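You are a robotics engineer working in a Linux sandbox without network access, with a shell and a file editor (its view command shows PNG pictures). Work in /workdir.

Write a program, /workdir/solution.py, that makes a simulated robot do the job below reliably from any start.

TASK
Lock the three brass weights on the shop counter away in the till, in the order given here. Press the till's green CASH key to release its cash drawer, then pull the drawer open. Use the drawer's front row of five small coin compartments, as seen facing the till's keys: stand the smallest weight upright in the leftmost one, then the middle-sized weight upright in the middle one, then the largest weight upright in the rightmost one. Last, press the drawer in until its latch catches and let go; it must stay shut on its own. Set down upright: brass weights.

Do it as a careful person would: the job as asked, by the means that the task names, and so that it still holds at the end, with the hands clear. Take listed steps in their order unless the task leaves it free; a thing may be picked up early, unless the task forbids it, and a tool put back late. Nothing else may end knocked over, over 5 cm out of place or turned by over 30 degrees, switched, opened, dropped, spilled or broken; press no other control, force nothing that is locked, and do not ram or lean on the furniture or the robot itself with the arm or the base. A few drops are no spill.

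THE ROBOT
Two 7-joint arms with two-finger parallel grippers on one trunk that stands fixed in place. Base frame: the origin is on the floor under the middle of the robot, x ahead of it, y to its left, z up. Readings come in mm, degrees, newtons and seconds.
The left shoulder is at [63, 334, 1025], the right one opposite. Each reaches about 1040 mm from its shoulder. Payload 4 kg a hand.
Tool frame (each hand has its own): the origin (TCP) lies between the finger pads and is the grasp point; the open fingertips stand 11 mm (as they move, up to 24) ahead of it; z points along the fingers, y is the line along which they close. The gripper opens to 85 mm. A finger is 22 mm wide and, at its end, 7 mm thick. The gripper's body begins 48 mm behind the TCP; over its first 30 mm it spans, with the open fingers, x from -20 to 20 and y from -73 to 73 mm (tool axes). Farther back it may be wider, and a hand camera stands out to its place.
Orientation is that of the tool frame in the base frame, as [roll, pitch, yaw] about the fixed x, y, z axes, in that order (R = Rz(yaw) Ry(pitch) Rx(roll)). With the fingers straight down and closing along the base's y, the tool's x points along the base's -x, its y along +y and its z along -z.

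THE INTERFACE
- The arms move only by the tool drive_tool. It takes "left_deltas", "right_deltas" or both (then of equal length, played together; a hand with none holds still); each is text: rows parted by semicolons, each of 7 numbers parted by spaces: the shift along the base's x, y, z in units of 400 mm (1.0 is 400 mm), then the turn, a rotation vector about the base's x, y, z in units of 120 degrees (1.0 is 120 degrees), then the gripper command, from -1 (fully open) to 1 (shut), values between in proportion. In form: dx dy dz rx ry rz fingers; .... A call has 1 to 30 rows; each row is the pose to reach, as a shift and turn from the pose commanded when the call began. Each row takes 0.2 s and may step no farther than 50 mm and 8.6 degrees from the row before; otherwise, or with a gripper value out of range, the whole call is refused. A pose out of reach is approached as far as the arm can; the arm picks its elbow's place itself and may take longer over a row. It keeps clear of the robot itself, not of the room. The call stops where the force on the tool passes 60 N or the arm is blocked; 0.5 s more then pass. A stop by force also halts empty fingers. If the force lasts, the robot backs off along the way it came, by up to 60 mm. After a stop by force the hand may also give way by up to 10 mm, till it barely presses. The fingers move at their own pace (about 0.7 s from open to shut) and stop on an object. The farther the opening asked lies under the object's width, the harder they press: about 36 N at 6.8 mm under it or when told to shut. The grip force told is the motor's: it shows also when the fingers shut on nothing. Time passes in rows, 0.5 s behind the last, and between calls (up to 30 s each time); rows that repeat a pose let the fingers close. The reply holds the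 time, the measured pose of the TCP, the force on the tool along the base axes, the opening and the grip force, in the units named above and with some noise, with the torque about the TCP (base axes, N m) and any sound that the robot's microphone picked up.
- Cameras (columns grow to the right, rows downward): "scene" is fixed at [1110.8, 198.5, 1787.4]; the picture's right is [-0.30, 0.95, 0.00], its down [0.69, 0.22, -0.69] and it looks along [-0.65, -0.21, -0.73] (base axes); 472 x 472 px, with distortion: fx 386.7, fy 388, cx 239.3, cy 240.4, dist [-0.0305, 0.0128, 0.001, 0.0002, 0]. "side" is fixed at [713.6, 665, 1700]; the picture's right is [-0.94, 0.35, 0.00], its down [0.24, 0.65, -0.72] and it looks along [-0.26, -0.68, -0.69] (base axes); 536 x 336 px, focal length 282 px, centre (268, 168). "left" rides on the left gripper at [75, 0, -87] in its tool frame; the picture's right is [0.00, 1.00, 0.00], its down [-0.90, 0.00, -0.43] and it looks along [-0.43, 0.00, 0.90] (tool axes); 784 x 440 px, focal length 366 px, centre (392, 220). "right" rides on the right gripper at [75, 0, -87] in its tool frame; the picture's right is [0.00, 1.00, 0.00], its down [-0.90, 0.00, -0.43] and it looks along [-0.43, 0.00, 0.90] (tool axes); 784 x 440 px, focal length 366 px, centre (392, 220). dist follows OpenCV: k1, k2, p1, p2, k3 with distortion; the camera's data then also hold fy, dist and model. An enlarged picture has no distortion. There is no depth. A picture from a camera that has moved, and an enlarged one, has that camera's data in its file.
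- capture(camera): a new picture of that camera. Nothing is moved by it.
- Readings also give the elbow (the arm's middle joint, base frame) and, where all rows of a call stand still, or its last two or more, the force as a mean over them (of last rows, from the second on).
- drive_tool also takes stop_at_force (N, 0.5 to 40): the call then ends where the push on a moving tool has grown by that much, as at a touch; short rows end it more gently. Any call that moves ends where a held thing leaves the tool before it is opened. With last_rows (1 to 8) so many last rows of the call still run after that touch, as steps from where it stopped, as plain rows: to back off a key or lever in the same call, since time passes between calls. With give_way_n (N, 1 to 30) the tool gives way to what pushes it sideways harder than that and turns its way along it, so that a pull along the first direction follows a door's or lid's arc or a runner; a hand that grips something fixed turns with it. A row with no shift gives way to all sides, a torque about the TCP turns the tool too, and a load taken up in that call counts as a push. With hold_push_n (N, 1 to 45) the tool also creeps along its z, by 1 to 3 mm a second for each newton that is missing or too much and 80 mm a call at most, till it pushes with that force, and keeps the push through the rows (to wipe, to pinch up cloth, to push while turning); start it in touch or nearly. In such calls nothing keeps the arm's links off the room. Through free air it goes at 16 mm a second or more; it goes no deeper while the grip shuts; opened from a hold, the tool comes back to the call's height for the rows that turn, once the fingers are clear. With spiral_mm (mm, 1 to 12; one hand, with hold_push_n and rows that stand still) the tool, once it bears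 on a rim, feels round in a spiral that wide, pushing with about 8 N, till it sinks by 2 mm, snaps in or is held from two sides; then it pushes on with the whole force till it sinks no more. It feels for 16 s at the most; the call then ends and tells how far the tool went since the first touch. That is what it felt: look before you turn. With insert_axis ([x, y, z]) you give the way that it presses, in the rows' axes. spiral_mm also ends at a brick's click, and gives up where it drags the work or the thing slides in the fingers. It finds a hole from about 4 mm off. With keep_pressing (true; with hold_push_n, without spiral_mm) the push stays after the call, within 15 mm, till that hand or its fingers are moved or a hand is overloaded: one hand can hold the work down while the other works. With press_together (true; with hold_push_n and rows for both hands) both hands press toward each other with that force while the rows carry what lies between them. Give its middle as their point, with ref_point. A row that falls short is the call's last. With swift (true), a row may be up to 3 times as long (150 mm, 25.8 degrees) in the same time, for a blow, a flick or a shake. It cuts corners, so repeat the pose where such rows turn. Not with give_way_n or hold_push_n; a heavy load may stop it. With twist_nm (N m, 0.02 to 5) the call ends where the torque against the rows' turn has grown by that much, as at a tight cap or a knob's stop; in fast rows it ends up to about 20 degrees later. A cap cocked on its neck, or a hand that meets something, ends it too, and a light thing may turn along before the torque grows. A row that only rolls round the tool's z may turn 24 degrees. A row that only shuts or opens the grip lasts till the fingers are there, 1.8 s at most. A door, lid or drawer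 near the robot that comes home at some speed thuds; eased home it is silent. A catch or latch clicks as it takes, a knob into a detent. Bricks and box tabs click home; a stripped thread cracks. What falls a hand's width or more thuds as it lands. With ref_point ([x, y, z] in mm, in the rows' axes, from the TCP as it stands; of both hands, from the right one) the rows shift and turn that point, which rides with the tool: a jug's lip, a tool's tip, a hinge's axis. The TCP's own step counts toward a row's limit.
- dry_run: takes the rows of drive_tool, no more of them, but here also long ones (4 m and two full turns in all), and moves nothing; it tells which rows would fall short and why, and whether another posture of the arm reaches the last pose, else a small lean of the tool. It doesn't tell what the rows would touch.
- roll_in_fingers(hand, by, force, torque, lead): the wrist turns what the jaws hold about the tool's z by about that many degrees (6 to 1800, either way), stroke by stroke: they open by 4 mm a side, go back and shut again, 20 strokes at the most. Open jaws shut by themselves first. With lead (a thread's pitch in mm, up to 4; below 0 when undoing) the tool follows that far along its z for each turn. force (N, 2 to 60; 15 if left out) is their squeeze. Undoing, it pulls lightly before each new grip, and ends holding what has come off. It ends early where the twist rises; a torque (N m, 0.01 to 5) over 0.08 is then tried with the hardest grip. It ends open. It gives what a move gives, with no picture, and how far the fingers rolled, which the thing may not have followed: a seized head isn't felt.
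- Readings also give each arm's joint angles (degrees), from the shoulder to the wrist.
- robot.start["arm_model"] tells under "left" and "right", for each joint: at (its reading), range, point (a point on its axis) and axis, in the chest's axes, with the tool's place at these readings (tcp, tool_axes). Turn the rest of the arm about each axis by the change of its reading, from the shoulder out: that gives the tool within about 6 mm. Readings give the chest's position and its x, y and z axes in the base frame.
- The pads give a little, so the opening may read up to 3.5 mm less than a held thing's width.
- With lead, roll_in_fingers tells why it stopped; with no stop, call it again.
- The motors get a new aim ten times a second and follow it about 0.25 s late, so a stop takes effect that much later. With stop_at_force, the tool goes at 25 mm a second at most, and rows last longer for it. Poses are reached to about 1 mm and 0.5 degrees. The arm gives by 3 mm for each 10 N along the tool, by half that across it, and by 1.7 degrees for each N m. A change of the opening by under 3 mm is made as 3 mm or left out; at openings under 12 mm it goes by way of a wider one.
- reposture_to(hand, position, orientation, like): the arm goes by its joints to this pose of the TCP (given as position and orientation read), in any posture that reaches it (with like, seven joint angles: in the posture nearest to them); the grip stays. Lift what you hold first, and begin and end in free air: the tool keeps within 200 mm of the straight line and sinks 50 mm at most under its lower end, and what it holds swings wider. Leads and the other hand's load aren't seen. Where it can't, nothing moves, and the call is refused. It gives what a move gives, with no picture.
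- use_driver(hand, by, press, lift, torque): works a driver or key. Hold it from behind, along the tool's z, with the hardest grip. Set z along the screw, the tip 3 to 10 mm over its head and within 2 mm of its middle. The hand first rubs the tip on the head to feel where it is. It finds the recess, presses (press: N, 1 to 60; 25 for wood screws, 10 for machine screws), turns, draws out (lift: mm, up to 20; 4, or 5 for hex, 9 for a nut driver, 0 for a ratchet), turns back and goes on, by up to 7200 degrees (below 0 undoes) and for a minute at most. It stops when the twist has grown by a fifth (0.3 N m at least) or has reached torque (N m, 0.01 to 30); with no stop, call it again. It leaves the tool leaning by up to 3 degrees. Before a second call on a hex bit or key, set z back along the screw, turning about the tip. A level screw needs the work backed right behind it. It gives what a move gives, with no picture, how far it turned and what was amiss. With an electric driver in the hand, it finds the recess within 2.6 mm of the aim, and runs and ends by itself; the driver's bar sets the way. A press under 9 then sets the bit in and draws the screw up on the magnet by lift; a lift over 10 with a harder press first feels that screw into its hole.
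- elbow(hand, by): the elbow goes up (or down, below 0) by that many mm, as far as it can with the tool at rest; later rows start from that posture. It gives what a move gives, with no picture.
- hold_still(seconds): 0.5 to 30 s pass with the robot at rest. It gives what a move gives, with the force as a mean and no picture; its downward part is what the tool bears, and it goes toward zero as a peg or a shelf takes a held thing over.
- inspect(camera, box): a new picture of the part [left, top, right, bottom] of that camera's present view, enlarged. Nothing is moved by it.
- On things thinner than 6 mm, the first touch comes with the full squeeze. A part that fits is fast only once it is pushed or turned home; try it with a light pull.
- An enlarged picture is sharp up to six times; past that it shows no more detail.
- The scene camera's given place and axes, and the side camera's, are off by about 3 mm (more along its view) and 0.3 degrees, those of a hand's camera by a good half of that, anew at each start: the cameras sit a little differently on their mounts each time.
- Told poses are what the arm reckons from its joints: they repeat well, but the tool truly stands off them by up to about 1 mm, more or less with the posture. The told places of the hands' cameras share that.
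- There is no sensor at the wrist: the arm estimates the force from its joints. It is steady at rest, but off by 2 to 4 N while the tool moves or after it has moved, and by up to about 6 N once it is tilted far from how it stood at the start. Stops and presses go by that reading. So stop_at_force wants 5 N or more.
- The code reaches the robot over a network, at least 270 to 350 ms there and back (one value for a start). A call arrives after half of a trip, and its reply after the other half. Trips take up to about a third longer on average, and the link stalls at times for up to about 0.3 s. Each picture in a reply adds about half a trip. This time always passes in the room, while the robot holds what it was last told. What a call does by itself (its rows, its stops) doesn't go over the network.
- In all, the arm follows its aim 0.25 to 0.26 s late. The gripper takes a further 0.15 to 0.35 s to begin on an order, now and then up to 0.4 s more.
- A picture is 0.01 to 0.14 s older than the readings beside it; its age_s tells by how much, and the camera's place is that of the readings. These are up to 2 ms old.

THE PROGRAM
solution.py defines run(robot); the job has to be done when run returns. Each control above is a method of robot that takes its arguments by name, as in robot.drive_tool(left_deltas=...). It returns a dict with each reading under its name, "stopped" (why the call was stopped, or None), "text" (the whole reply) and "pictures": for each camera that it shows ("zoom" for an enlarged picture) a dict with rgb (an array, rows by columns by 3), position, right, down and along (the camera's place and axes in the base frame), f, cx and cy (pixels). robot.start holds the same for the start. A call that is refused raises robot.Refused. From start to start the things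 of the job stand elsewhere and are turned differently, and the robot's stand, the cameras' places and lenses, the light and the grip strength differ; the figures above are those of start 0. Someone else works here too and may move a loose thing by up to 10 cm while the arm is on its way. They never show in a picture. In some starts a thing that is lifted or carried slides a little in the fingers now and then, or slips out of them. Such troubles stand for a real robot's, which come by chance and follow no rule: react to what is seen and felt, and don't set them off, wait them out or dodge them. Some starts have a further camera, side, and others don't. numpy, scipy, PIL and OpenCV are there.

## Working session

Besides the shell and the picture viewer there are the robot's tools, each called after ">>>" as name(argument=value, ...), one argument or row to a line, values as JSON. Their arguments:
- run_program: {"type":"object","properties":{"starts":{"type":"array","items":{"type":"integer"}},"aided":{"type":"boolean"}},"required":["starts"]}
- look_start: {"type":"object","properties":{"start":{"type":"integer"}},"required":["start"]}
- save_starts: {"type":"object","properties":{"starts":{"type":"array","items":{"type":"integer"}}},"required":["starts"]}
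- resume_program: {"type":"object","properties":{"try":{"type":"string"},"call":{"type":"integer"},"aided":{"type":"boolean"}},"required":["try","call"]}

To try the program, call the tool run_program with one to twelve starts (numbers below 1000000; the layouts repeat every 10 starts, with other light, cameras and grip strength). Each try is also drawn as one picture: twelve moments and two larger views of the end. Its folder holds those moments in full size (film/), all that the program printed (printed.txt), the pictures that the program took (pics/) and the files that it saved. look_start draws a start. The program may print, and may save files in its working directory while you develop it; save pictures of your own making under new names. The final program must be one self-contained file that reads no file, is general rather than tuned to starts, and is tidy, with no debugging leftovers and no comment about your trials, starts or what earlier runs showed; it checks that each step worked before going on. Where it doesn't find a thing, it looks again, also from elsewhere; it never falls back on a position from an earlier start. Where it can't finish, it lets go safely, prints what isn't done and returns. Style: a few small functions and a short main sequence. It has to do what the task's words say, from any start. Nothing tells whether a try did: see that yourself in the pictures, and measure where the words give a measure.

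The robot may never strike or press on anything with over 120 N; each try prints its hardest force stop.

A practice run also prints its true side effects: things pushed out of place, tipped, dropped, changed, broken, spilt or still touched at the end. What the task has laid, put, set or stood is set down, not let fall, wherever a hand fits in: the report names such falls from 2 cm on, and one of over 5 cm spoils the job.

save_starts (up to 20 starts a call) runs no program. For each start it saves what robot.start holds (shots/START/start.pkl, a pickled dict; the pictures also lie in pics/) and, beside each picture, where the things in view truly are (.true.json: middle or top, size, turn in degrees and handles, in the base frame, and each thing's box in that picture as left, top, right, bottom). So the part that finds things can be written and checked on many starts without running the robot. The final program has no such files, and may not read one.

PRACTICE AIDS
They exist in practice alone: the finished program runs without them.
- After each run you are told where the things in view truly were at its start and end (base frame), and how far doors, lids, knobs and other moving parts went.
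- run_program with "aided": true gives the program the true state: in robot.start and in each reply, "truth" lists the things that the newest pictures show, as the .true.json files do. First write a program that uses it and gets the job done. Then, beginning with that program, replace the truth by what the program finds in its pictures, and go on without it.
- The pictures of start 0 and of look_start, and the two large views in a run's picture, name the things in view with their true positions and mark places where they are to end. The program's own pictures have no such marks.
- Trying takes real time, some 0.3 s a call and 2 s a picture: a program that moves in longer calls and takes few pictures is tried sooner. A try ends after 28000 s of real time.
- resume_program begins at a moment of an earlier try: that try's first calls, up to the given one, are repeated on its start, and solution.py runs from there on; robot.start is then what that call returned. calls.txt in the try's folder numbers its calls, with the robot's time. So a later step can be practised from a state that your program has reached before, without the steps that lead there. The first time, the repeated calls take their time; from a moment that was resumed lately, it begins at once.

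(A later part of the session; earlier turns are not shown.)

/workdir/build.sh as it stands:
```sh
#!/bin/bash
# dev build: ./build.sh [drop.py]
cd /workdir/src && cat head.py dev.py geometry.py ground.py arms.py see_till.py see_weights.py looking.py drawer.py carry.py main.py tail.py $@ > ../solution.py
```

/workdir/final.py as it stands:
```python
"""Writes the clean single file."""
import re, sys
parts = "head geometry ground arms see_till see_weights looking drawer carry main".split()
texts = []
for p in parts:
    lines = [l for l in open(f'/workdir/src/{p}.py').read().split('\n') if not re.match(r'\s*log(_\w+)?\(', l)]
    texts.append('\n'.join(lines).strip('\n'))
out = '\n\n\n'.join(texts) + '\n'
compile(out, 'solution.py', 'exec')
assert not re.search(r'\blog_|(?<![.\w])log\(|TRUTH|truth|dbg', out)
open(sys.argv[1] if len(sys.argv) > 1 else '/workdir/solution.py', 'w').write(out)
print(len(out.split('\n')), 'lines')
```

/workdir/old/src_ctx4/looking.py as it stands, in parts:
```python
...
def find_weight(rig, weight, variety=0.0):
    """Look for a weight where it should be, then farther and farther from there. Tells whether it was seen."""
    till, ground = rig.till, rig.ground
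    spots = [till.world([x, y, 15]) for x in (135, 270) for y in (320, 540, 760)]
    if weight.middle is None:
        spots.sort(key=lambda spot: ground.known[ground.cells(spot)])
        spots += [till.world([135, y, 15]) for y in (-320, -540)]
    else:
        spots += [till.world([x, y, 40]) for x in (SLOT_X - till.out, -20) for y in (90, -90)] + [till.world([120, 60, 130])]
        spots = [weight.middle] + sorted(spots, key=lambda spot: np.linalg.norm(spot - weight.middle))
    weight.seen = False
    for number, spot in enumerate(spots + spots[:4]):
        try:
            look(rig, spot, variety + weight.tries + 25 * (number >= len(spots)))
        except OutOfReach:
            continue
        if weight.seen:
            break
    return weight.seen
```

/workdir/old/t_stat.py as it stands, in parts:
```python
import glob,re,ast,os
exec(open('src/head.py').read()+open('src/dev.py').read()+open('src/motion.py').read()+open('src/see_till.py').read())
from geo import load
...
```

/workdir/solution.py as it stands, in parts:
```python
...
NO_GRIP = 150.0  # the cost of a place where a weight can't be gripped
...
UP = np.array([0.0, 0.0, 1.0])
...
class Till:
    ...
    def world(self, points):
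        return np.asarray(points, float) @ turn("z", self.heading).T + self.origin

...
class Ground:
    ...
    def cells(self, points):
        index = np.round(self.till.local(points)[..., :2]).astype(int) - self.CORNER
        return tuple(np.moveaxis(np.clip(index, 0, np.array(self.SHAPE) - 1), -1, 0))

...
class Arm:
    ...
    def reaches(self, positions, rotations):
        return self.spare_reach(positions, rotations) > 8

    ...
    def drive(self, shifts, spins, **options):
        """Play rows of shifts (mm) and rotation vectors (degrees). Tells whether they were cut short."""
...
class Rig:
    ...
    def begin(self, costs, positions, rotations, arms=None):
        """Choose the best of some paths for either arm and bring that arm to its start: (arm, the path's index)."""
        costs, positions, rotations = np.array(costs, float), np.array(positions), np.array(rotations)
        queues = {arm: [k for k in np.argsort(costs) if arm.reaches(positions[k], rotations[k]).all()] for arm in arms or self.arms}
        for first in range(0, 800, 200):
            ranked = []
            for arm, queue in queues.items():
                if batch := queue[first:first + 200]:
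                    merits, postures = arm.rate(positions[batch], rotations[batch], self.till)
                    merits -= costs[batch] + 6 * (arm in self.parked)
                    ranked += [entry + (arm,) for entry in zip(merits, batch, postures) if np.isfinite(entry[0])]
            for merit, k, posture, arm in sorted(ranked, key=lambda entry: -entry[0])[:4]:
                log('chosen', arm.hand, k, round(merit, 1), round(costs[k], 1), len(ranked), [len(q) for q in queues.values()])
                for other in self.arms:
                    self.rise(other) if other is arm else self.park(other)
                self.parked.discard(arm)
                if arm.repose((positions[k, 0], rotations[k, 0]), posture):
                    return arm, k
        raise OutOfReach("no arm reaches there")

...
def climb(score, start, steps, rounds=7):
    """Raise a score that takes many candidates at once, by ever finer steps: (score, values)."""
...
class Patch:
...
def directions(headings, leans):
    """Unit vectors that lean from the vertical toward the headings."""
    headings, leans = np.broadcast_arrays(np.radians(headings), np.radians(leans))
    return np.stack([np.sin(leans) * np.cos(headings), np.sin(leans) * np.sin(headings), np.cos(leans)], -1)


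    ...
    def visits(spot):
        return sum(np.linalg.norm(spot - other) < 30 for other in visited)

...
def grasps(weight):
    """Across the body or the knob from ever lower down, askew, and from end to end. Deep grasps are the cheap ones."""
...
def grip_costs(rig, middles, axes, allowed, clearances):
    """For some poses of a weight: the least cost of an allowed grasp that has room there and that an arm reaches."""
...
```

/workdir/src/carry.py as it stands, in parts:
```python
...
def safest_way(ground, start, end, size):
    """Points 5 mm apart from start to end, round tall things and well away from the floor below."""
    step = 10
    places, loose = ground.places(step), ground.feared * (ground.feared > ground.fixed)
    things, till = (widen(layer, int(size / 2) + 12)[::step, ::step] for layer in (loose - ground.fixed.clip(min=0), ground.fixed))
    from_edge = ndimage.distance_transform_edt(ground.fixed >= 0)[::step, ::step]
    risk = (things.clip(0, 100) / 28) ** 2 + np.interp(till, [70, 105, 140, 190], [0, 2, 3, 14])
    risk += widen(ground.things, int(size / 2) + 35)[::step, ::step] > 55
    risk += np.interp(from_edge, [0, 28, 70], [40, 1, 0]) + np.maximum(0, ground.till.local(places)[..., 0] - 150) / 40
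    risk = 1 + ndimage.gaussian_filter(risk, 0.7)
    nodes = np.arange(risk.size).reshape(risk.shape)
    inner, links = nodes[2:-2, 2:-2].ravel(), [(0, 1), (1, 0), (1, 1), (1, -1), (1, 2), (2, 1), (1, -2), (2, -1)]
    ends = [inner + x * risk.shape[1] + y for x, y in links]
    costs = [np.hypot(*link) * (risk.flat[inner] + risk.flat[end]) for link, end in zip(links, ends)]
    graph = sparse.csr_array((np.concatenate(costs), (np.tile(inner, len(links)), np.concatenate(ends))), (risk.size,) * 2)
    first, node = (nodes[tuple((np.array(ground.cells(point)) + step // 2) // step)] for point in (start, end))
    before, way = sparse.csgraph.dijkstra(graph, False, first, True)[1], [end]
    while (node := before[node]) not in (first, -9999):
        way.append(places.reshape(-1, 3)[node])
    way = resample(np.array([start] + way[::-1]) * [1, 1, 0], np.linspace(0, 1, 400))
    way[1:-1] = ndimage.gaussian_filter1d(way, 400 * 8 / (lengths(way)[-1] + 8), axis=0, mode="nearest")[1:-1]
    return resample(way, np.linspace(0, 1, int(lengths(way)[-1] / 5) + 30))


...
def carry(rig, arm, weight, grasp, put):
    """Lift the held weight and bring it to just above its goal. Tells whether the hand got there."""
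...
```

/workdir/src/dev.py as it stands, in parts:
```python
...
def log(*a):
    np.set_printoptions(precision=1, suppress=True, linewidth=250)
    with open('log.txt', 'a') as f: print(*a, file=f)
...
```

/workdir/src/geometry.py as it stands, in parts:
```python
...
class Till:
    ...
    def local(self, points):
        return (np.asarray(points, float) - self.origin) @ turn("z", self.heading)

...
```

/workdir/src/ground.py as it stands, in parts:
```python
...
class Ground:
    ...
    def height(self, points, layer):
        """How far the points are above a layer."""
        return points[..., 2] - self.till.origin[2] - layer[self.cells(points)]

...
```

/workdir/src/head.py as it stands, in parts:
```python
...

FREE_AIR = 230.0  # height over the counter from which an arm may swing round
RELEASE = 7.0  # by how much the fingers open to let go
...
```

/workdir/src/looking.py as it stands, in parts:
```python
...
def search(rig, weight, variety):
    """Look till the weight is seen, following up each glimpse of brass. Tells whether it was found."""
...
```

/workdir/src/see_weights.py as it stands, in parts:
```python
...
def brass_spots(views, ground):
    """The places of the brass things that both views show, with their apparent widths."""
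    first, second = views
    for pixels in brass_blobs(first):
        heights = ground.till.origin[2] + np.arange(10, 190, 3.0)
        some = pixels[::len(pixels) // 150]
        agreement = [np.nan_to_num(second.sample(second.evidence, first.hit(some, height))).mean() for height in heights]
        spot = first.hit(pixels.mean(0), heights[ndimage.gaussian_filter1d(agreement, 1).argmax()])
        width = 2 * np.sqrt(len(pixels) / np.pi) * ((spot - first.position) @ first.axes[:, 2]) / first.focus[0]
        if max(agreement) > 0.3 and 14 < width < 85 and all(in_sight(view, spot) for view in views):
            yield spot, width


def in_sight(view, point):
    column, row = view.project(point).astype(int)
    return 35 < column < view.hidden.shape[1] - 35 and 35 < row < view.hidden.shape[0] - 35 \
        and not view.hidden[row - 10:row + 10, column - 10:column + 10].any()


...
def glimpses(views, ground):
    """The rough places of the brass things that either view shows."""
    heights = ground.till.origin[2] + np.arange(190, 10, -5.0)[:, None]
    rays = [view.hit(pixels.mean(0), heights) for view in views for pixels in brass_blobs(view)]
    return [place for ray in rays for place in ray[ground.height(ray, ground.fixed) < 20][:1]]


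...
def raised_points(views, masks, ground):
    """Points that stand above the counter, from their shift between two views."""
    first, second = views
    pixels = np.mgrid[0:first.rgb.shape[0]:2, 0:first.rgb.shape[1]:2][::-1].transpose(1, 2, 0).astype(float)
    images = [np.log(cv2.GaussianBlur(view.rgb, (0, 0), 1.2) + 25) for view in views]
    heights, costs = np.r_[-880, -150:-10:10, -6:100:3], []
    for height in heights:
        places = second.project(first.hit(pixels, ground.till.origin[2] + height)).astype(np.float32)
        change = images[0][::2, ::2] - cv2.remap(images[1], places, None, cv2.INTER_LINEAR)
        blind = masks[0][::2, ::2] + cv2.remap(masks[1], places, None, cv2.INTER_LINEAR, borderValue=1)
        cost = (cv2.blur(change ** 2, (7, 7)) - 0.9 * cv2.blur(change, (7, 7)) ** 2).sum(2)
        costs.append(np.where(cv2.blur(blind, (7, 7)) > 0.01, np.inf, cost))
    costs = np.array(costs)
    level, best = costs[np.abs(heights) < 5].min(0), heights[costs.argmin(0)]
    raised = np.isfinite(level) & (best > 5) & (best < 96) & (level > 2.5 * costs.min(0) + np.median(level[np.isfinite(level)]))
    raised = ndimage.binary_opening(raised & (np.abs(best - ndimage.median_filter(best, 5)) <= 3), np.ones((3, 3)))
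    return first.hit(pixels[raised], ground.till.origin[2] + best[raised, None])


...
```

```bash
cd /workdir; cat > t_falls.py <<'E'
import re,glob,numpy as np
for d in sorted(glob.glob('runs/0*')):
    try: L=open(d+'/log.txt').read().split('\n')
    except OSError: continue
    plan=carry=None
    for i,l in enumerate(L):
        if l.startswith('PLAN'): plan=l
        if l.startswith('carry'): carry=np.array(eval(l[6:l.index(']]')+2])); ci=i
        if ('left the tool' in l or l.startswith('DROP')) and carry is not None and plan:
            m=re.search(r'row (\d+)',l)
            name=plan.split()[1]
            pick=[float(x) for x in re.search(r'pick \[(.*?)\]',plan)[1].split()]
            if m:
                row=int(m[1])+30*(i-ci-1)
                k=max(0,row-3.5)/2
                at=np.array([np.interp(k,range(len(carry)),c) for c in carry.T])
            else: continue
            nxt=None
            for l2 in L[i:]:
                if l2.startswith('PLAN'): break
                mm=re.search(name+r' at \[(.*?)\] lean (\d+)',l2) if l2.startswith('LOOK') else None
                if mm: nxt=[float(x) for x in mm[1].split()]+[int(mm[2])]
            print(d[5:],name.ljust(6),'row',row,'at',at.round().astype(int),'h',round(at[2]-pick[2]),'->',nxt and np.round(nxt).astype(int), nxt and round(np.hypot(nxt[0]-at[0],nxt[1]-at[1])))
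E
python t_falls.py; python -c "import mujoco" 2>&1 | tail -1
```

```text
011_start4 small  row 6 at [120 216  69] h 32 -> [119 211  14   0] 6
012_start2 large  row 65 at [-133 -118  133] h 55 -> [-127 -127   44   90] 11
012_start3 small  row 9 at [120 336  69] h 36 -> [ 95 300  12  90] 43
012_start3 large  row 6 at [108 571  86] h 38 -> [104 568  24   0] 5
012_start8 middle row 18 at [143 260 124] h 87 -> [131 239  17   0] 23
012_start8 middle row 16 at [ 29 114 177] h 146 -> [  8 103  40   0] 24
012_start8 middle row 17 at [-96  22 139] h 57 -> [-129   -2   38   90] 41
013_start0 small  row 36 at [-131  128  102] h 65 -> [124 240  14   0] 279
013_start5 small  row 8 at [105 277  69] h 41 -> [ 92 279  12  90] 13
013_start5 small  row 21 at [118 264  75] h 48 -> [128 251  14   0] 17
015_start30 small  row 10 at [114 217 171] h 134 -> [108 198  14   0] 20
015_start30 middle row 21 at [106 218 170] h 133 -> [ 99 207  17   0] 13
015_start30 large  row 7 at [124 427  90] h 40 -> [116 432  24   0] 9
015_start31 small  row 6 at [120 235  76] h 40 -> [123 264  12  90] 29
015_start31 small  row 15 at [168 282  66] h 36 -> [177 280  12  90] 9
015_start31 small  row 5 at [164 250  40] h 10 -> [170 250  12  90] 6
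015_start31 middle row 6 at [110 518  66] h 30 -> [109 524  17   0] 6
015_start31 large  row 11 at [159 335  92] h 44 -> [183 272  21  90] 67
015_start32 middle row 8 at [110 500  97] h 60 -> [110 493  17   0] 7
015_start32 large  row 6 at [ 84 442  82] h 32 -> [ 84 438  24   0] 3
015_start33 large  row 42 at [-92 -67 129] h 80 -> [-139  -68   44   90] 47
015_start36 middle row 6 at [106 671  74] h 33 -> [118 660  17   0] 17
015_start39 middle row 27 at [136 233 163] h 126 -> [162 207  17   0] 37
015_start39 middle row 12 at [115 222 146] h 104 -> [103 215  17   0] 14
019_start33 large  row 17 at [120 349  88] h 39 -> [120 336  24   0] 13
019_start42 middle row 21 at [116 234 127] h 90 -> [108 218  17   0] 17
019_start44 small  row 7 at [127 214 106] h 68 -> [160 194  12  90] 38
019_start44 middle row 12 at [160 368  81] h 44 -> [167 392  16  90] 24
019_start48 large  row 7 at [128 392  91] h 40 -> [105 428  21  90] 43
021_start52 large  row 7 at [-14 105 124] h 65 -> [-11 120  44  90] 15
021_start52 large  row 7 at [-15 114 125] h 67 -> [ -7 114  44  90] 8
021_start52 large  row 21 at [100 268 136] h 78 -> [126 327  21  90] 64
021_start52 large  row 8 at [149 304 126] h 89 -> [218 279  21  90] 74
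023_start33 large  row 6 at [-153  -60   96] h 36 -> [-129  -60   44   90] 24
023_start33 large  row 152 at [-73 -43 142] h 82 -> [-33 -38  47   0] 40
023_start33 large  row 6 at [-36 -40 104] h 30 -> [-38 -40  47   0] 2
024_start63 small  row 5 at [ 97 282  57] h 20 -> [129 289  12  90] 33
024_start63 small  row 8 at [129 296  69] h 41 -> [115 279  12  90] 22
024_start63 small  row 6 at [108 346  58] h 31 -> [122 304  12  90] 44
024_start63 large  row 20 at [118 264  96] h 48 -> [117 250  24   0] 13
024_start63 large  row 7 at [115 250 112] h 64 -> [634 696  21  90] 684
```

```bash
cd /workdir; python - <<'E'
import re
def sub(f,a,b):
    s=open(f).read(); assert s.count(a)==1,(f,a,s.count(a)); open(f,'w').write(s.replace(a,b))
sub('src/head.py','FREE_AIR = 230.0','WORK_DEPTH = 440.0  # how far back on the counter the weights are sought\nFREE_AIR = 230.0')
sub('src/see_weights.py',"        if max(agreement) > 0.3 and 14 < width < 85 and all(in_sight(view, spot) for view in views):\n",
"        likely = max(agreement) > 0.3 and 14 < width < 85 and ground.till.local(spot)[0] < WORK_DEPTH\n        if likely and all(in_sight(view, spot) for view in views):\n")
sub('src/see_weights.py',"    return [place for ray in rays for place in ray[ground.height(ray, ground.fixed) < 20][:1]]\n",
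"    places = [place for ray in rays for place in ray[ground.height(ray, ground.fixed) < 20][:1]]\n    return [place for place in places if ground.till.local(place)[0] < WORK_DEPTH]\n")
sub('src/see_weights.py',"""    raised = np.isfinite(level) & (best > 5) & (best < 96) & (level > 2.5 * costs.min(0) + np.median(level[np.isfinite(level)]))
""","""    shown = np.isfinite(level)
    grain = np.median(level[shown]) if shown.any() else 0
    raised = shown & (best > 5) & (best < 96) & (level > 2.5 * costs.min(0) + grain)
""")
sub('src/carry.py',"np.interp(from_edge, [0, 28, 70], [40, 1, 0])","np.interp(from_edge, [0, 28, 70, 105], [40, 1.8, 0.8, 0])")
E
cat t_rec.py | head -80; cat fake.py | head -60
```

```text
"""offline recovery: ideal physics, real planner"""
from fake import *
import multiprocessing as mp,collections
S.log=lambda *a:None
import os;OUT=float(os.environ.get("OUT",220))
def case(seed):
    r=np.random.default_rng(seed);n=seed%10;wi=int(r.integers(3))
    f,rig=setup(n,OUT);m=np.load(f'my/map{n}.npz');T=rig.till;g=rig.ground
    g.things,g.known=m['things'].copy(),m['known'].copy()
    for w in rig.weights[:wi]: w.middle=S.slot_goals(rig,w)[0][1]
    w=rig.weights[wi];g.update([o for o in rig.weights if o is not w])
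    zone=ZONES[seed//10%len(ZONES)];lean=0 if zone.endswith('0') else 90;v0=T.local(w.home)[1]
    while True:
        w.axis=S.directions(r.uniform(0,360),lean)
        if zone.startswith('top'): c=[r.uniform(65,210),r.uniform(190,v0+50) if r.random()<.6 else r.uniform(190,260)];z=0
        elif zone.startswith('coin'): c=[r.uniform(-179,-92)+220-OUT,r.choice([125,62.5,0,-62.5,-125][:2*wi+2])+r.uniform(-30,30)];z=23
        else: c=[r.uniform(132-OUT,37),r.choice([-39,39,116,39,116][0 if wi==2 else 1:])+r.uniform(-38,38)];z=23
        w.middle=T.world([*c,z+S.resting_height(w.axis,w.size)])
        def ok():
            P=w.points();return (g.top[g.cells(P)]<np.maximum(z+.1,T.local(P)[:,2]-w.size*.5)).all() and (g.top[g.cells(P)]>=0).all() and g.top[g.cells(dense(w))].max()<=z
        if ok():break
    if z and r.random()<.5:
        d=S.directions(r.uniform(0,360),90)
        while ok(): w.middle=w.middle+d*.5
        w.middle=w.middle-d*.5
    return f,rig,w,zone
def dense(w):
    P=w.points();return np.concatenate([P+a*(P[::-1]-P) for a in (.1,.2,.3,.4,.5)])
def desc(rig,w): return (rig.till.local(w.middle).round().astype(int)[:2].tolist(),'up' if w.axis[2]>.9 else round(np.degrees(np.arctan2(w.axis[1],w.axis[0]))-rig.till.heading)%360)
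def one(seed):
    f,rig,w,zone=case(seed);trace=[desc(rig,w)];t=time.time()
    def transfer(rig,w,goals):
        arm,grasp,gap,pick,put=S.plan_transfer(rig,w,goals)
        w.middle=put[0]-put[1]@(grasp.position@grasp.rotation);w.axis=(put[1]@grasp.rotation.T)[:,2];w.set_down=True;w.laid_at=w.laid_at+(w.middle,) if w.axis[2]<.9 else ()
        trace.append(f"w{grasp.width/w.size:.1f}+{gap-grasp.width:.0f}{arm.hand[0]}")
    def drag(rig,w): w.middle=w.middle+S.way_out(rig,w);trace.append('DRAG')
    def slide(rig,stop):
        T=rig.till
        for o in rig.weights:
            if T.in_drawer(o.middle): o.middle=o.middle+(T.out-stop)*S.directions(T.heading,90)
        T.out=T.stop=stop;trace.append('OUT')
    S.transfer,S.drag,S.slide_drawer=transfer,drag,slide
    for k in range(7):
        p=rig.till.local(w.middle);c=np.array(rig.ground.cells(w.middle));rig.ground.known[c[0]-70:c[0]+70,c[1]-200:c[1]+200]=True
        try: S.advance(rig,w)
        except S.Unfinished as e: trace.append(str(e))
        w.tries+=1;trace.append(desc(rig,w))
        if w.set_down and S.in_its_slot(rig,w):break
    else: k=8
    return seed,w.name,zone,k+1-('OUT' in trace),trace,round(time.time()-t)
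ZONES=['top','top','coin','bay','top0','bay0']
if __name__=='__main__':
    seeds=eval(sys.argv[1]);D=collections.defaultdict(collections.Counter);T=0
    with mp.Pool(int(os.environ.get("NP",2))) as p:
        for seed,name,zone,k,trace,t in p.imap_unordered(one,seeds):
            D[zone,name][k]+=1;T+=t
            if k>int(sys.argv[2]): print(seed,name,zone,k,*trace[:13],flush=True)
    for k in sorted(D): print(k,dict(sorted(D[k].items())))
    print('time',T)
"""kinematic stand-in for the robot, to check plans offline"""
import pickle,json,glob,sys,numpy as np,importlib.util,time
from scipy.spatial.transform import Rotation as Rot
spec=importlib.util.spec_from_file_location('sol','solution.py');S=importlib.util.module_from_spec(spec);spec.loader.exec_module(S)
np.set_printoptions(precision=1,suppress=True,linewidth=250)
class Fake:
    class Refused(Exception):pass
    def __init__(s,n):
        s.start=pickle.load(open(f'shots/{n}/start.pkl','rb'));s.th=th={}
        for f in glob.glob(f'shots/{n}/pics/*.true.json'):
            for t in json.load(open(f))['things']: th[t['name']]=t
        s.r=dict(s.start);s.r.update(stopped=None,text='');s.A={h:S.Arm(s,h) for h in('left','right')};s.width=0;s.worst=0
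        d=th['till cash drawer'];s.till=S.Till(np.r_[d['handles'][0][:2],880],np.degrees(np.arctan2(-d['axis'][1],-d['axis'][0])))
    def setq(s,h,q):
        t,R,_,_=s.A[h].forward(q[None]);s.r=dict(s.r);s.r[h+'_position']=list(t[0]);s.r[h+'_orientation']=list(Rot.from_matrix(R[0]).as_euler('xyz',degrees=True));s.r[h+'_joint angles']=list(q);s.r['text']='heard: click'
    def reposture_to(s,hand,position,orientation,like): s.setq(hand,np.array(like));return s.r
    def drive_tool(s,left_deltas=None,right_deltas=None,**k):
        h='left' if left_deltas else 'right';rows=np.array([r.split() for r in (left_deltas or right_deltas).split(';')],float)
        z=np.r_[np.zeros((1,7)),rows];d=np.diff(z,axis=0);Rz=Rot.from_rotvec(120*z[:,3:6],degrees=True)
        assert len(rows)<=30 and np.linalg.norm(d[:,:3],axis=1).max()*400<=50 and np.linalg.norm(d[:,3:6],axis=1).max()*120<=8.6,rows
        p=np.array(s.r[h+'_position']);R=S.turn('xyz',s.r[h+'_orientation']);q=np.array(s.r[h+'_joint angles'])[None]
        for r in rows:
            q,m=s.A[h].inverse(q,(p+400*r[:3])[None],(Rot.from_rotvec(120*r[3:6],degrees=True).as_matrix()@R)[None],8);s.worst=max(s.worst,m[0])
        s.setq(h,q[0]);s.r[h+'_finger_gap']=max(s.width,(1-rows[-1,6])*42.5);return s.r
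def setup(n,out=220.):
    f=Fake(n);rig=S.Rig(f);rig.till=f.till;f.till.out=out;rig.ground=g=S.Ground(f.till)
    for w in rig.weights: w.middle=np.array(f.th[w.name+' brass weight']['centre'])-S.UP*w.size*.1375;w.axis=S.UP;w.seen=True;w.home=w.middle
    v=int(f.till.local(rig.weights[2].middle)[1])-100+1000
    g.things[330+74:330+114,v-35:v+35]=25;g.things[330+74:330+114,v-20:v+20]=80;g.things[330+130:330+400,v-50:v+50]=30
    g.known[330:330+220,1170:1900]=True
    return f,rig
S.still_there=lambda *a:True
_lp=S.log_plan
def lp(rig,w,grasp,*a): rig.robot.width=grasp.width;_lp(rig,w,grasp,*a)
S.log_plan=lp
S.hand_view=lambda arm:None;S.glimpses=S.map_things=S.find_weights=S.log_look=lambda *a:None
S.log=lambda *a:(print(*a) if a[0] in SHOW else None)
SHOW=('chosen','PLAN','no plan','carry')
if __name__=='__main__':
    for n in sys.argv[1:]:
        print('==',n);t=time.time();f,rig=setup(int(n))
        for w in rig.weights:
            f.width=0;S.look(rig,w.middle);S.advance(rig,w);w.middle=S.slot_goals(rig,w)[0][1];w.seen=True;f.width=0;S.look(rig,w.middle)
            print('t',round(time.time()-t),'miss',round(f.worst,1))
```

```bash
cd /workdir; export OMP_NUM_THREADS=1 OPENBLAS_NUM_THREADS=1; ./build.sh; (timeout 500 python fake.py 0 1 3 4 > my/f1.txt 2>&1 & timeout 500 python fake.py 6 7 8 9 > my/f2.txt 2>&1; wait); grep -hE "^(==|carry|t |Trace|\w*Error)" my/f1.txt my/f2.txt | cut -c1-330
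```

```text
== 0
carry [[122, 241, 37], [122, 241, 63], [118, 236, 113], [104, 219, 158], [86, 198, 197], [70, 158, 198], [42, 130, 189], [10, 113, 169], [-9, 96, 126], [-43, 83, 111], [-83, 90, 117], [-116, 119, 117], [-131, 128, 106]] lean 0
t 14 miss 0.0
carry [[104, 529, 37], [104, 529, 64], [143, 507, 73], [170, 462, 73], [170, 413, 81], [169, 360, 82], [168, 308, 82], [155, 258, 81], [130, 233, 98], [110, 221, 145], [92, 205, 192], [67, 161, 199], [37, 122, 190], [7, 105, 163], [-10, 88, 121], [-40, 50, 111], [-80, 25, 117], [-119, 4, 117]] lean 9
t 28 miss 0.0
carry [[103, 444, 50], [103, 444, 77], [141, 432, 91], [167, 389, 94], [169, 336, 94], [167, 284, 94], [144, 250, 97], [124, 237, 144], [106, 221, 192], [87, 190, 219], [63, 149, 210], [27, 119, 202], [0, 102, 165], [-14, 77, 124], [-37, 30, 124], [-59, -15, 130], [-85, -60, 130], [-120, -98, 130], [-134, -120, 134]] lean 0
t 41 miss 0.0
== 1
carry [[121, 235, 36], [121, 235, 62], [118, 233, 112], [101, 219, 158], [84, 198, 197], [65, 155, 197], [34, 129, 188], [6, 113, 155], [-14, 95, 113], [-57, 86, 114], [-98, 104, 116], [-126, 128, 110]] lean 2
t 11 miss 0.0
carry [[102, 523, 37], [102, 523, 64], [139, 501, 73], [167, 461, 73], [167, 414, 81], [167, 364, 82], [166, 315, 83], [161, 267, 83], [133, 234, 92], [112, 223, 139], [92, 211, 186], [70, 173, 199], [42, 132, 191], [9, 111, 170], [-8, 96, 129], [-30, 64, 111], [-65, 36, 117], [-110, 13, 117], [-130, 3, 110]] lean 14
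t 21 miss 0.0
carry [[102, 436, 45], [102, 436, 72], [140, 424, 87], [167, 379, 88], [169, 326, 88], [167, 274, 88], [140, 242, 106], [119, 231, 154], [101, 216, 202], [79, 175, 214], [51, 137, 205], [14, 114, 188], [-5, 96, 142], [-24, 57, 118], [-48, 9, 118], [-70, -36, 124], [-102, -77, 124], [-129, -111, 128]] lean 0
t 31 miss 0.0
== 3
carry [[124, 373, 37], [124, 373, 64], [144, 334, 73], [148, 282, 73], [127, 242, 88], [111, 226, 134], [93, 210, 180], [75, 171, 198], [44, 134, 190], [13, 115, 167], [-7, 97, 126], [-48, 83, 111], [-94, 98, 117], [-125, 125, 110]] lean 7
t 13 miss 0.0
carry [[102, 663, 37], [102, 663, 64], [140, 640, 73], [168, 597, 73], [169, 548, 81], [169, 496, 81], [169, 443, 81], [160, 392, 81], [149, 345, 73], [149, 293, 73], [134, 253, 91], [115, 230, 128], [98, 214, 174], [77, 181, 198], [50, 137, 196], [16, 112, 177], [-5, 97, 136], [-27, 66, 111], [-63, 37, 117], [-109, 13, 117], [-
t 27 miss 0.0
carry [[102, 577, 49], [102, 577, 76], [141, 564, 90], [166, 519, 93], [169, 467, 93], [166, 414, 93], [151, 368, 85], [149, 315, 85], [138, 265, 88], [126, 244, 136], [110, 227, 183], [91, 200, 218], [69, 157, 209], [33, 124, 201], [4, 108, 168], [-13, 80, 128], [-35, 34, 123], [-58, -11, 129], [-84, -57, 129], [-120, -96, 129]
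t 40 miss 0.0
== 4
carry [[124, 213, 37], [124, 213, 64], [124, 213, 118], [112, 213, 155], [97, 208, 187], [86, 193, 198], [81, 173, 198], [73, 155, 198], [60, 139, 198], [44, 127, 189], [27, 118, 184], [13, 109, 154], [1, 97, 124], [-15, 86, 113], [-34, 79, 111], [-54, 78, 115], [-74, 81, 117], [-91, 91, 117], [-106, 105, 117], [-122, 118, 116],
t 11 miss 0.0
carry [[104, 500, 37], [104, 500, 64], [142, 477, 73], [168, 431, 73], [170, 381, 81], [170, 328, 81], [170, 289, 108], [166, 242, 118], [129, 220, 113], [106, 213, 161], [85, 190, 198], [61, 143, 198], [24, 112, 188], [0, 99, 142], [-21, 70, 111], [-56, 37, 117], [-104, 13, 117], [-127, 0, 116]] lean 0
t 24 miss 0.0
carry [[104, 409, 51], [104, 409, 78], [141, 398, 92], [167, 354, 95], [170, 301, 95], [164, 268, 126], [139, 231, 123], [118, 220, 170], [99, 207, 218], [76, 161, 220], [45, 125, 211], [10, 105, 190], [-7, 87, 144], [-26, 49, 125], [-49, 2, 125], [-72, -43, 131], [-104, -84, 131], [-130, -117, 135]] lean 0
t 39 miss 0.0
== 6
carry [[122, 385, 37], [122, 385, 63], [138, 351, 73], [146, 309, 74], [136, 266, 74], [119, 238, 101], [102, 223, 145], [86, 208, 189], [69, 168, 199], [38, 135, 190], [9, 118, 165], [-8, 101, 128], [-38, 85, 112], [-79, 88, 117], [-115, 118, 117], [-131, 128, 106]] lean 16
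t 13 miss 0.0
carry [[101, 678, 42], [101, 678, 69], [138, 653, 77], [167, 611, 77], [168, 561, 85], [168, 509, 85], [168, 456, 86], [158, 406, 85], [148, 359, 78], [147, 309, 78], [134, 260, 78], [118, 239, 121], [100, 223, 167], [81, 199, 206], [57, 153, 201], [21, 121, 190], [-2, 106, 153], [-17, 83, 116], [-51, 47, 114], [-94, 24, 122], [
t 24 miss 0.0
carry [[100, 596, 49], [100, 596, 76], [139, 580, 92], [165, 535, 93], [168, 482, 93], [165, 429, 93], [150, 382, 85], [149, 328, 85], [141, 276, 85], [128, 253, 130], [112, 236, 179], [94, 212, 218], [71, 166, 212], [38, 133, 201], [6, 115, 171], [-13, 84, 139], [-34, 42, 123], [-56, -4, 129], [-82, -51, 129], [-118, -90, 129],
t 35 miss 0.0
== 7
carry [[124, 408, 33], [124, 408, 60], [145, 369, 69], [150, 316, 69], [142, 264, 69], [123, 233, 100], [106, 216, 147], [89, 197, 194], [67, 149, 194], [31, 120, 185], [5, 104, 146], [-20, 85, 107], [-69, 81, 113], [-112, 112, 113], [-131, 125, 104]] lean 1
t 13 miss 0.0
carry [[104, 698, 37], [104, 698, 65], [144, 676, 73], [170, 630, 73], [170, 579, 81], [170, 524, 81], [170, 470, 81], [159, 420, 75], [150, 368, 73], [150, 313, 73], [149, 280, 108], [123, 233, 108], [105, 215, 155], [87, 193, 198], [61, 145, 198], [26, 113, 189], [0, 99, 145], [-21, 71, 111], [-55, 38, 116], [-104, 13, 117], [
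t 26 miss 0.0
carry [[103, 611, 51], [103, 611, 78], [142, 599, 92], [168, 553, 94], [169, 499, 94], [166, 446, 94], [150, 398, 86], [149, 345, 86], [149, 291, 86], [134, 252, 108], [119, 233, 156], [103, 215, 204], [81, 176, 220], [52, 136, 211], [14, 110, 197], [-5, 92, 151], [-22, 58, 124], [-47, 10, 124], [-70, -36, 130], [-102, -79, 130]
t 40 miss 0.0
== 8
carry [[124, 215, 37], [124, 215, 63], [124, 215, 114], [105, 212, 162], [85, 192, 198], [62, 146, 198], [25, 121, 185], [2, 105, 143], [-25, 87, 111], [-73, 86, 117], [-114, 117, 117], [-131, 128, 106]] lean 0
t 11 miss 0.0
carry [[104, 501, 37], [104, 501, 64], [141, 478, 73], [170, 434, 73], [170, 385, 81], [170, 331, 81], [170, 290, 103], [163, 247, 118], [128, 221, 115], [105, 212, 162], [84, 189, 198], [60, 141, 198], [23, 111, 188], [0, 98, 142], [-22, 70, 111], [-56, 37, 117], [-104, 13, 117], [-127, 0, 116]] lean 0
t 22 miss 0.0
carry [[104, 412, 51], [104, 412, 78], [140, 398, 94], [167, 354, 95], [170, 301, 95], [164, 268, 126], [139, 231, 123], [118, 221, 170], [99, 207, 218], [76, 161, 220], [45, 125, 211], [10, 105, 190], [-7, 87, 144], [-26, 49, 125], [-49, 2, 125], [-72, -43, 131], [-104, -84, 131], [-130, -117, 135]] lean 0
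t 34 miss 0.0
== 9
carry [[124, 375, 33], [124, 375, 59], [146, 338, 69], [150, 286, 69], [131, 244, 76], [115, 227, 121], [98, 212, 165], [79, 185, 195], [55, 141, 193], [19, 118, 177], [-1, 102, 139], [-24, 84, 108], [-71, 82, 113], [-113, 113, 113], [-131, 125, 104]] lean 12
t 15 miss 0.0
carry [[103, 668, 37], [103, 668, 64], [143, 649, 73], [168, 603, 73], [169, 554, 81], [170, 501, 81], [170, 448, 81], [161, 397, 80], [150, 350, 73], [150, 297, 73], [137, 256, 91], [118, 231, 126], [101, 214, 173], [79, 183, 198], [53, 138, 197], [18, 113, 179], [-6, 96, 140], [-26, 66, 111], [-62, 37, 117], [-109, 13, 117], [
t 30 miss 0.0
carry [[102, 582, 49], [102, 582, 76], [142, 573, 87], [167, 529, 93], [169, 475, 93], [168, 422, 93], [153, 375, 85], [149, 322, 85], [141, 270, 85], [127, 245, 127], [110, 228, 176], [94, 205, 218], [71, 160, 212], [37, 126, 201], [5, 109, 170], [-12, 82, 129], [-35, 36, 123], [-57, -10, 129], [-83, -57, 129], [-119, -96, 129]
t 46 miss 0.0
```

```bash
cd /workdir; python final.py; python - <<'E'
import ast,re,collections
s=open('solution.py').read();t=ast.parse(s)
names=collections.Counter(re.findall(r'[A-Za-z_]\w*',s))
print('once:',[n.name for n in ast.walk(t) if isinstance(n,(ast.FunctionDef,ast.ClassDef)) and names[n.name]<2])
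print('consts:',[n.id for n in ast.walk(t) if isinstance(n,ast.Name) and isinstance(n.ctx,ast.Store) and names[n.id]<2])
print('imports:',[a.name for n in ast.walk(t) if isinstance(n,(ast.Import,ast.ImportFrom)) for a in n.names if names[a.asname or a.name]<2])
for f in ast.walk(t):
    if isinstance(f,ast.FunctionDef):
        st={n.id for n in ast.walk(f) if isinstance(n,ast.Name) and isinstance(n.ctx,ast.Store)}|{a.arg for a in f.args.args}
        ld={n.id for n in ast.walk(f) if isinstance(n,ast.Name) and isinstance(n.ctx,ast.Load)}
        if st-ld-{'_','self'}: print(f.name,st-ld-{'_'})
        if f.end_lineno-f.lineno>28: print('long',f.name,f.end_lineno-f.lineno)
print(max(map(len,s.split('\n'))), sum(len(l)>130 for l in s.split('\n')))
print([l for l in s.split('\n') if '#' in l and '-----' not in l])
E
cp solution.py old/clean_v3.py; cp src/*.py old/src_v3/
```

```text
1530 lines
once: ['run']
consts: []
imports: []
begin {'merit'}
151 13
["# The till's measures (mm). Its frame lies on the counter under the middle of the pull's front", '# edge, with x into the till, y to the left of someone facing the keys, and z up.', '# A box is given by its ranges in x, y and z.', "# The robot's post, head and platform, in the base frame.", "# The camera, the wrist's head and the plug that stand out from a hand, in tool axes.", '# The weights in the order of the job: name, diameter, and coin compartment counted from the left.', "# A weight's body, neck and knob: from, to and radius, as shares of its diameter.", 'WORK_DEPTH = 440.0  # how far back on the counter the weights are sought', 'FREE_AIR = 230.0  # height over the counter from which an arm may swing round', 'RELEASE = 7.0  # by how much the fingers open to let go', 'KEYPAD_MATCH = 0.6  # the least correlation that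 counts as the keypad', 'UNSEEN_HEIGHT = 85.0  # how tall a thing is feared where the counter has not been seen', "NO_GRIP = 150.0  # the cost of a place where a weight can't be gripped", 'MOST_TRIES = 30  # for each weight', '    laid_at: tuple = ()  # where it has been laid down since it last stood', '        self.snags = []  # poses at which a hand did not get on, though there seemed to be room', '    squeeze: float  # the opening to ask for', '    sag: float  # how far the weight may swing down in the fingers', '    # Where the arm would be stretched out, the hand leans back toward the shoulder.', '        # Rolled against a wall, it comes to lie straight.']
```

```bash
cd /workdir; awk 'length>124 && !/^ *log/ {print FILENAME":"FNR": "$0}' src/{head,geometry,ground,arms,see_till,see_weights,looking,drawer,carry,main}.py
```

```text
src/head.py:37: HAND_FITTINGS = [[(56, 97), (-17, 17), (-116, -78)], [(40, 84), (-49, 49), (-170, -138)], [(-55, -32), (-15, 15), (-120, -80)]]
src/ground.py:44:     for angle, (back, radius) in itertools.product(np.radians(range(0, 360, 20)), ((96, 40), (150, 41), (200, 46), (260, 48))):
src/arms.py:117:             if self.drive(shifts[rows] - shifts[begin], (turns[rows] * turns[begin].inv()).as_rotvec(degrees=True), **options):
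src/arms.py:194:         queues = {arm: [k for k in np.argsort(costs) if arm.reaches(positions[k], rotations[k]).all()] for arm in arms or self.arms}
src/see_weights.py:60:     hidden = np.any([(march[..., 2] > low) & (march[..., 2] < high) & (np.hypot(march[..., 0], march[..., 1]) < radius - 0.001)
src/see_weights.py:150:     return size * np.max([radius * level - (end - WEIGHT_MIDDLE) * rise for *ends, radius in WEIGHT_SHAPE for end in ends], axis=0)
src/see_weights.py:243:             taken = any(other is weight or np.linalg.norm(other.middle - middle) < 0.4 * (other.size + weight.size) for other in found)
src/looking.py:13:         poses = [rig.arms[0].viewpoint(turn("z", bearing) @ [720, 0, 1050], aim(bearing, tilt, 0), 480) for tilt in (25, 35, 45)]
src/looking.py:24:     for heading, tilt, roll, distance in itertools.product((-60, -30, 0, 30, 60), (0, 17, 32, 45), range(0, 360, 45), (240, 330)):
src/looking.py:106:         return sorted(spots, key=lambda spot: ground.known[ground.cells(spot)]) + [till.world([135, y, 15]) for y in (-320, -540)]
src/looking.py:125:         spot = min(leads, key=lambda spot: np.linalg.norm(spot - visited[0]) + 100 * visits(spot)) if leads else spots.pop(0)
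src/drawer.py:12:         options.append((np.hypot(ahead, aside) / 2, tool, [touch - 90 * tool[:, 2], touch - 16 * stroke, touch + 10 * stroke]))
src/drawer.py:31:         path = [grip + 1.5 * back + (FREE_AIR - 60) * UP, grip + back, grip, grip + pull + back, grip + pull + back + 170 * UP]
src/drawer.py:56:         here, there = (till.world([PANEL_X - out, along, PANEL_TOP - 11]) - tip_length(10) * tool[:, 2] for out in (till.out, till.stop))
src/drawer.py:58:         options.append((abs(tilt) / 3 + abs(along) / 50 + 20 * in_the_way, tool, [here + 30 * UP, here, there, there + 130 * UP]))
src/carry.py:30:         for lean, height, beyond in itertools.product((40, 48, 60, 75, 90, 110), (0.2, 0.35, 0.5, 0.68, 0.85), (4, 8, 12, 17)):
src/carry.py:53:     keep = (tilts < 56) & (np.abs(rotations[:, 2, 1]) < 0.14) & np.any([arm.reaches(positions, rotations) for arm in rig.arms], axis=0)
src/carry.py:103:             fit = np.flatnonzero((angles < 170) & arm.reaches(position, rotation) & arm.reaches(positions + 90 * UP, rotations))
src/carry.py:104:             options += [(costs[k], grasp, gap, (position, rotation), (positions[k], rotations[k])) for k in fit[np.argsort(costs[fit])[:16]]]
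src/carry.py:123:     return [(abs(x) / 3 + abs(y) / 2, middle + turn("z", rig.till.heading) @ [x, y, 0], UP) for x in (0, 4, 8) for y in aside]
src/carry.py:150:     along_bay, all_round = (directions(rig.till.heading + np.array(headings), 90) for headings in ((170, 180, 190), range(0, 360, 30)))
src/carry.py:153:              for cost, place in free_places(rig, weight) for axis in (along_bay if rig.till.in_drawer(place) else all_round)]
src/carry.py:167:     things, till = (widen(layer, int(size / 2) + 12)[::step, ::step] for layer in (loose - ground.fixed.clip(min=0), ground.fixed))
src/carry.py:171:     risk += np.interp(from_edge, [0, 28, 70, 105], [40, 1.8, 0.8, 0]) + np.maximum(0, ground.till.local(places)[..., 0] - 150) / 40
src/carry.py:205:     load, hand = (positions[:, None] + points @ rotations.mT for points in (held, hand_points(grasp.width, tip_length(grasp.width))))
src/carry.py:206:     lifts = [14 + grasp.sag - ground.height(load, np.maximum(widen(ground.feared, 9), 22)).min(1), 14 - ground.height(hand, ground.widened[10]).min(1)]
src/carry.py:220:     rotations = Rotation.from_rotvec(hinges * (leans / np.linalg.norm(hinges, axis=1))[:, None], degrees=True).as_matrix() @ rotations
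src/carry.py:261:     _, shift = climb(lambda shifts: patch.score(weight.middle + np.c_[shifts, np.zeros(9)], axes, weight.size), [0, 0], [2, 2], 3)
src/carry.py:309:     shifts = np.array([4, 8, 14, 22, 32, 45, 60, 80, 105])[:, None, None] * directions(till.heading + np.arange(0, 360, 30), 90)
src/carry.py:313:     grips = grip_costs(rig, weight.middle + shifts, [weight.axis] * len(shifts), grasps(weight), (4, 14)) if passable.any() else [NO_GRIP]
```

```bash
cd /workdir; python - <<'E'
import ast
def sub(f,a,b):
    f='src/'+f+'.py';s=open(f).read(); assert s.count(a)==1,(f,a,s.count(a)); open(f,'w').write(s.replace(a,b))
def wrap(f,tail,anchor):
    """break the line before `tail`, lining it up after the last `anchor` text that precedes it"""
    p='src/'+f+'.py';L=open(p).read().split('\n');k=[i for i,l in enumerate(L) if tail in l and len(l)>124];assert len(k)==1,(f,tail,k)
    l=L[k[0]];i=l.index(tail);col=l.rindex(anchor,0,i)+len(anchor)
    L[k[0]]=l[:i].rstrip()+'\n'+' '*col+l[i:];open(p,'w').write('\n'.join(L))
wrap('head','[(-55, -32)','HAND_FITTINGS = [')
wrap('ground','((96, 40)','product(')
wrap('arms','**options):','self.drive(')
wrap('arms','for arm in arms or self.arms}','queues = {')
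wrap('see_weights','& (np.hypot(march','np.any([')
wrap('see_weights','for *ends, radius','np.max([')
wrap('see_weights','for other in found)','any(')
wrap('looking','for tilt in (25, 35, 45)','poses = [')
wrap('looking','range(0, 360, 45), (240, 330)','product(')
wrap('drawer','[touch - 90','append((')
wrap('drawer','grip + pull + back, grip + pull','path = [')
wrap('drawer','for out in (till.out, till.stop)','there = (')
wrap('drawer','[here + 30 * UP','append((')
wrap('carry','(0.2, 0.35, 0.5, 0.68, 0.85)','product(')
wrap('carry','& arm.reaches(positions + 90','flatnonzero(')
wrap('carry','for k in fit[','options += [')
wrap('carry','for x in (0, 4, 8)','return [')
wrap('carry','for headings in ((170','all_round = (')
wrap('carry','for axis in (along_bay','             ')
wrap('carry','for layer in (loose','till = (')
wrap('carry','for points in (held','hand = (')
wrap('carry','14 - ground.height(hand','lifts = [')
wrap('carry','[0, 0], [2, 2], 3)','climb(')
E
python final.py; python - <<'E'
import ast
print('same tree', ast.dump(ast.parse(open('/workdir/solution.py').read()))==ast.dump(ast.parse(open('/workdir/old/clean_v3.py').read())))
E
python - <<'E'
def sub(f,a,b):
    f='/workdir/src/'+f+'.py';s=open(f).read(); assert s.count(a)==1,(f,a,s.count(a)); open(f,'w').write(s.replace(a,b))
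sub('arms','for merit, k, posture, arm in sorted','for _, k, posture, arm in sorted')
sub('arms',"k, round(merit, 1), round(costs","k, round(_, 1), round(costs")
sub('looking',"""        return sorted(spots, key=lambda spot: ground.known[ground.cells(spot)]) + [till.world([135, y, 15]) for y in (-320, -540)]
""","""        spots.sort(key=lambda spot: ground.known[ground.cells(spot)])
        return spots + [till.world([135, y, 15]) for y in (-320, -540)]
""")
sub('looking',"""        spot = min(leads, key=lambda spot: np.linalg.norm(spot - visited[0]) + 100 * visits(spot)) if leads else spots.pop(0)
""","""        leads.sort(key=lambda spot: np.linalg.norm(spot - visited[0]) + 100 * visits(spot))
        spot = (leads or spots).pop(0)
""")
sub('carry',"""    keep = (tilts < 56) & (np.abs(rotations[:, 2, 1]) < 0.14) & np.any([arm.reaches(positions, rotations) for arm in rig.arms], axis=0)
""","""    in_reach = np.any([arm.reaches(positions, rotations) for arm in rig.arms], axis=0)
    keep = in_reach & (tilts < 56) & (np.abs(rotations[:, 2, 1]) < 0.14)
""")
sub('carry',"""    risk += np.interp(from_edge, [0, 28, 70, 105], [40, 1.8, 0.8, 0]) + np.maximum(0, ground.till.local(places)[..., 0] - 150) / 40
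""","""    risk += np.interp(from_edge, [0, 28, 70, 105], [40, 1.8, 0.8, 0])
    risk += np.maximum(0, ground.till.local(places)[..., 0] - 150) / 40
""")
sub('carry',"""    rotations = Rotation.from_rotvec(hinges * (leans / np.linalg.norm(hinges, axis=1))[:, None], degrees=True).as_matrix() @ rotations
""","""    hinges /= np.linalg.norm(hinges, axis=1, keepdims=True)
    rotations = Rotation.from_rotvec(hinges * leans[:, None], degrees=True).as_matrix() @ rotations
""")
sub('carry',"""    shifts = np.array([4, 8, 14, 22, 32, 45, 60, 80, 105])[:, None, None] * directions(till.heading + np.arange(0, 360, 30), 90)
""","""    shifts = np.multiply.outer([4, 8, 14, 22, 32, 45, 60, 80, 105], directions(till.heading + np.arange(0, 360, 30), 90))
""")
sub('carry',"""    grips = grip_costs(rig, weight.middle + shifts, [weight.axis] * len(shifts), grasps(weight), (4, 14)) if passable.any() else [NO_GRIP]
""","""    axes = [weight.axis] * len(shifts)
    grips = grip_costs(rig, weight.middle + shifts, axes, grasps(weight), (4, 14)) if passable.any() else [NO_GRIP]
""")
E
export OMP_NUM_THREADS=1 OPENBLAS_NUM_THREADS=1; ./build.sh; timeout 200 python fake.py 1 | grep -E "^(==|carry|t |Trace|\w*Error)" | cut -c1-200; NP=2 timeout 330 python t_rec.py "[82,86]" 0; python final.py; awk 'length>124' solution.py; cp solution.py old/clean_v3.py; cp src/*.py old/src_v3/
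```

```text
1553 lines
same tree True
== 1
carry [[121, 235, 36], [121, 235, 62], [118, 233, 112], [101, 219, 158], [84, 198, 197], [65, 155, 197], [34, 129, 188], [6, 113, 155], [-14, 95, 113], [-57, 86, 114], [-98, 104, 116], [-126, 128, 110
t 12 miss 0.0
carry [[102, 523, 37], [102, 523, 64], [139, 501, 73], [167, 461, 73], [167, 414, 81], [167, 364, 82], [166, 315, 83], [161, 267, 83], [133, 234, 92], [112, 223, 139], [92, 211, 186], [70, 173, 199], 
t 24 miss 0.0
carry [[102, 436, 45], [102, 436, 72], [140, 424, 87], [167, 379, 88], [169, 326, 88], [167, 274, 88], [140, 242, 106], [119, 231, 154], [101, 216, 202], [79, 175, 214], [51, 137, 205], [14, 114, 188]
t 35 miss 0.0
86 large coin 4 ([-148, -58], 5) DRAG ([-144, -65], 5) w0.6+4r ([-35, 39], 170) OUT ([-95, 39], 170) w1.4+4r ([110, 330], 120) w1.0+24l ([-195, -125], 'up')
82 large coin 4 ([-142, -65], 186) DRAG ([-130, -58], 186) w0.6+8r ([-35, -39], 180) OUT ([-95, -39], 180) w1.0+8l ([110, 540], 'up') w1.0+24l ([-195, -125], 'up')
('coin', 'large') {4: 2}
time 66
1559 lines
```

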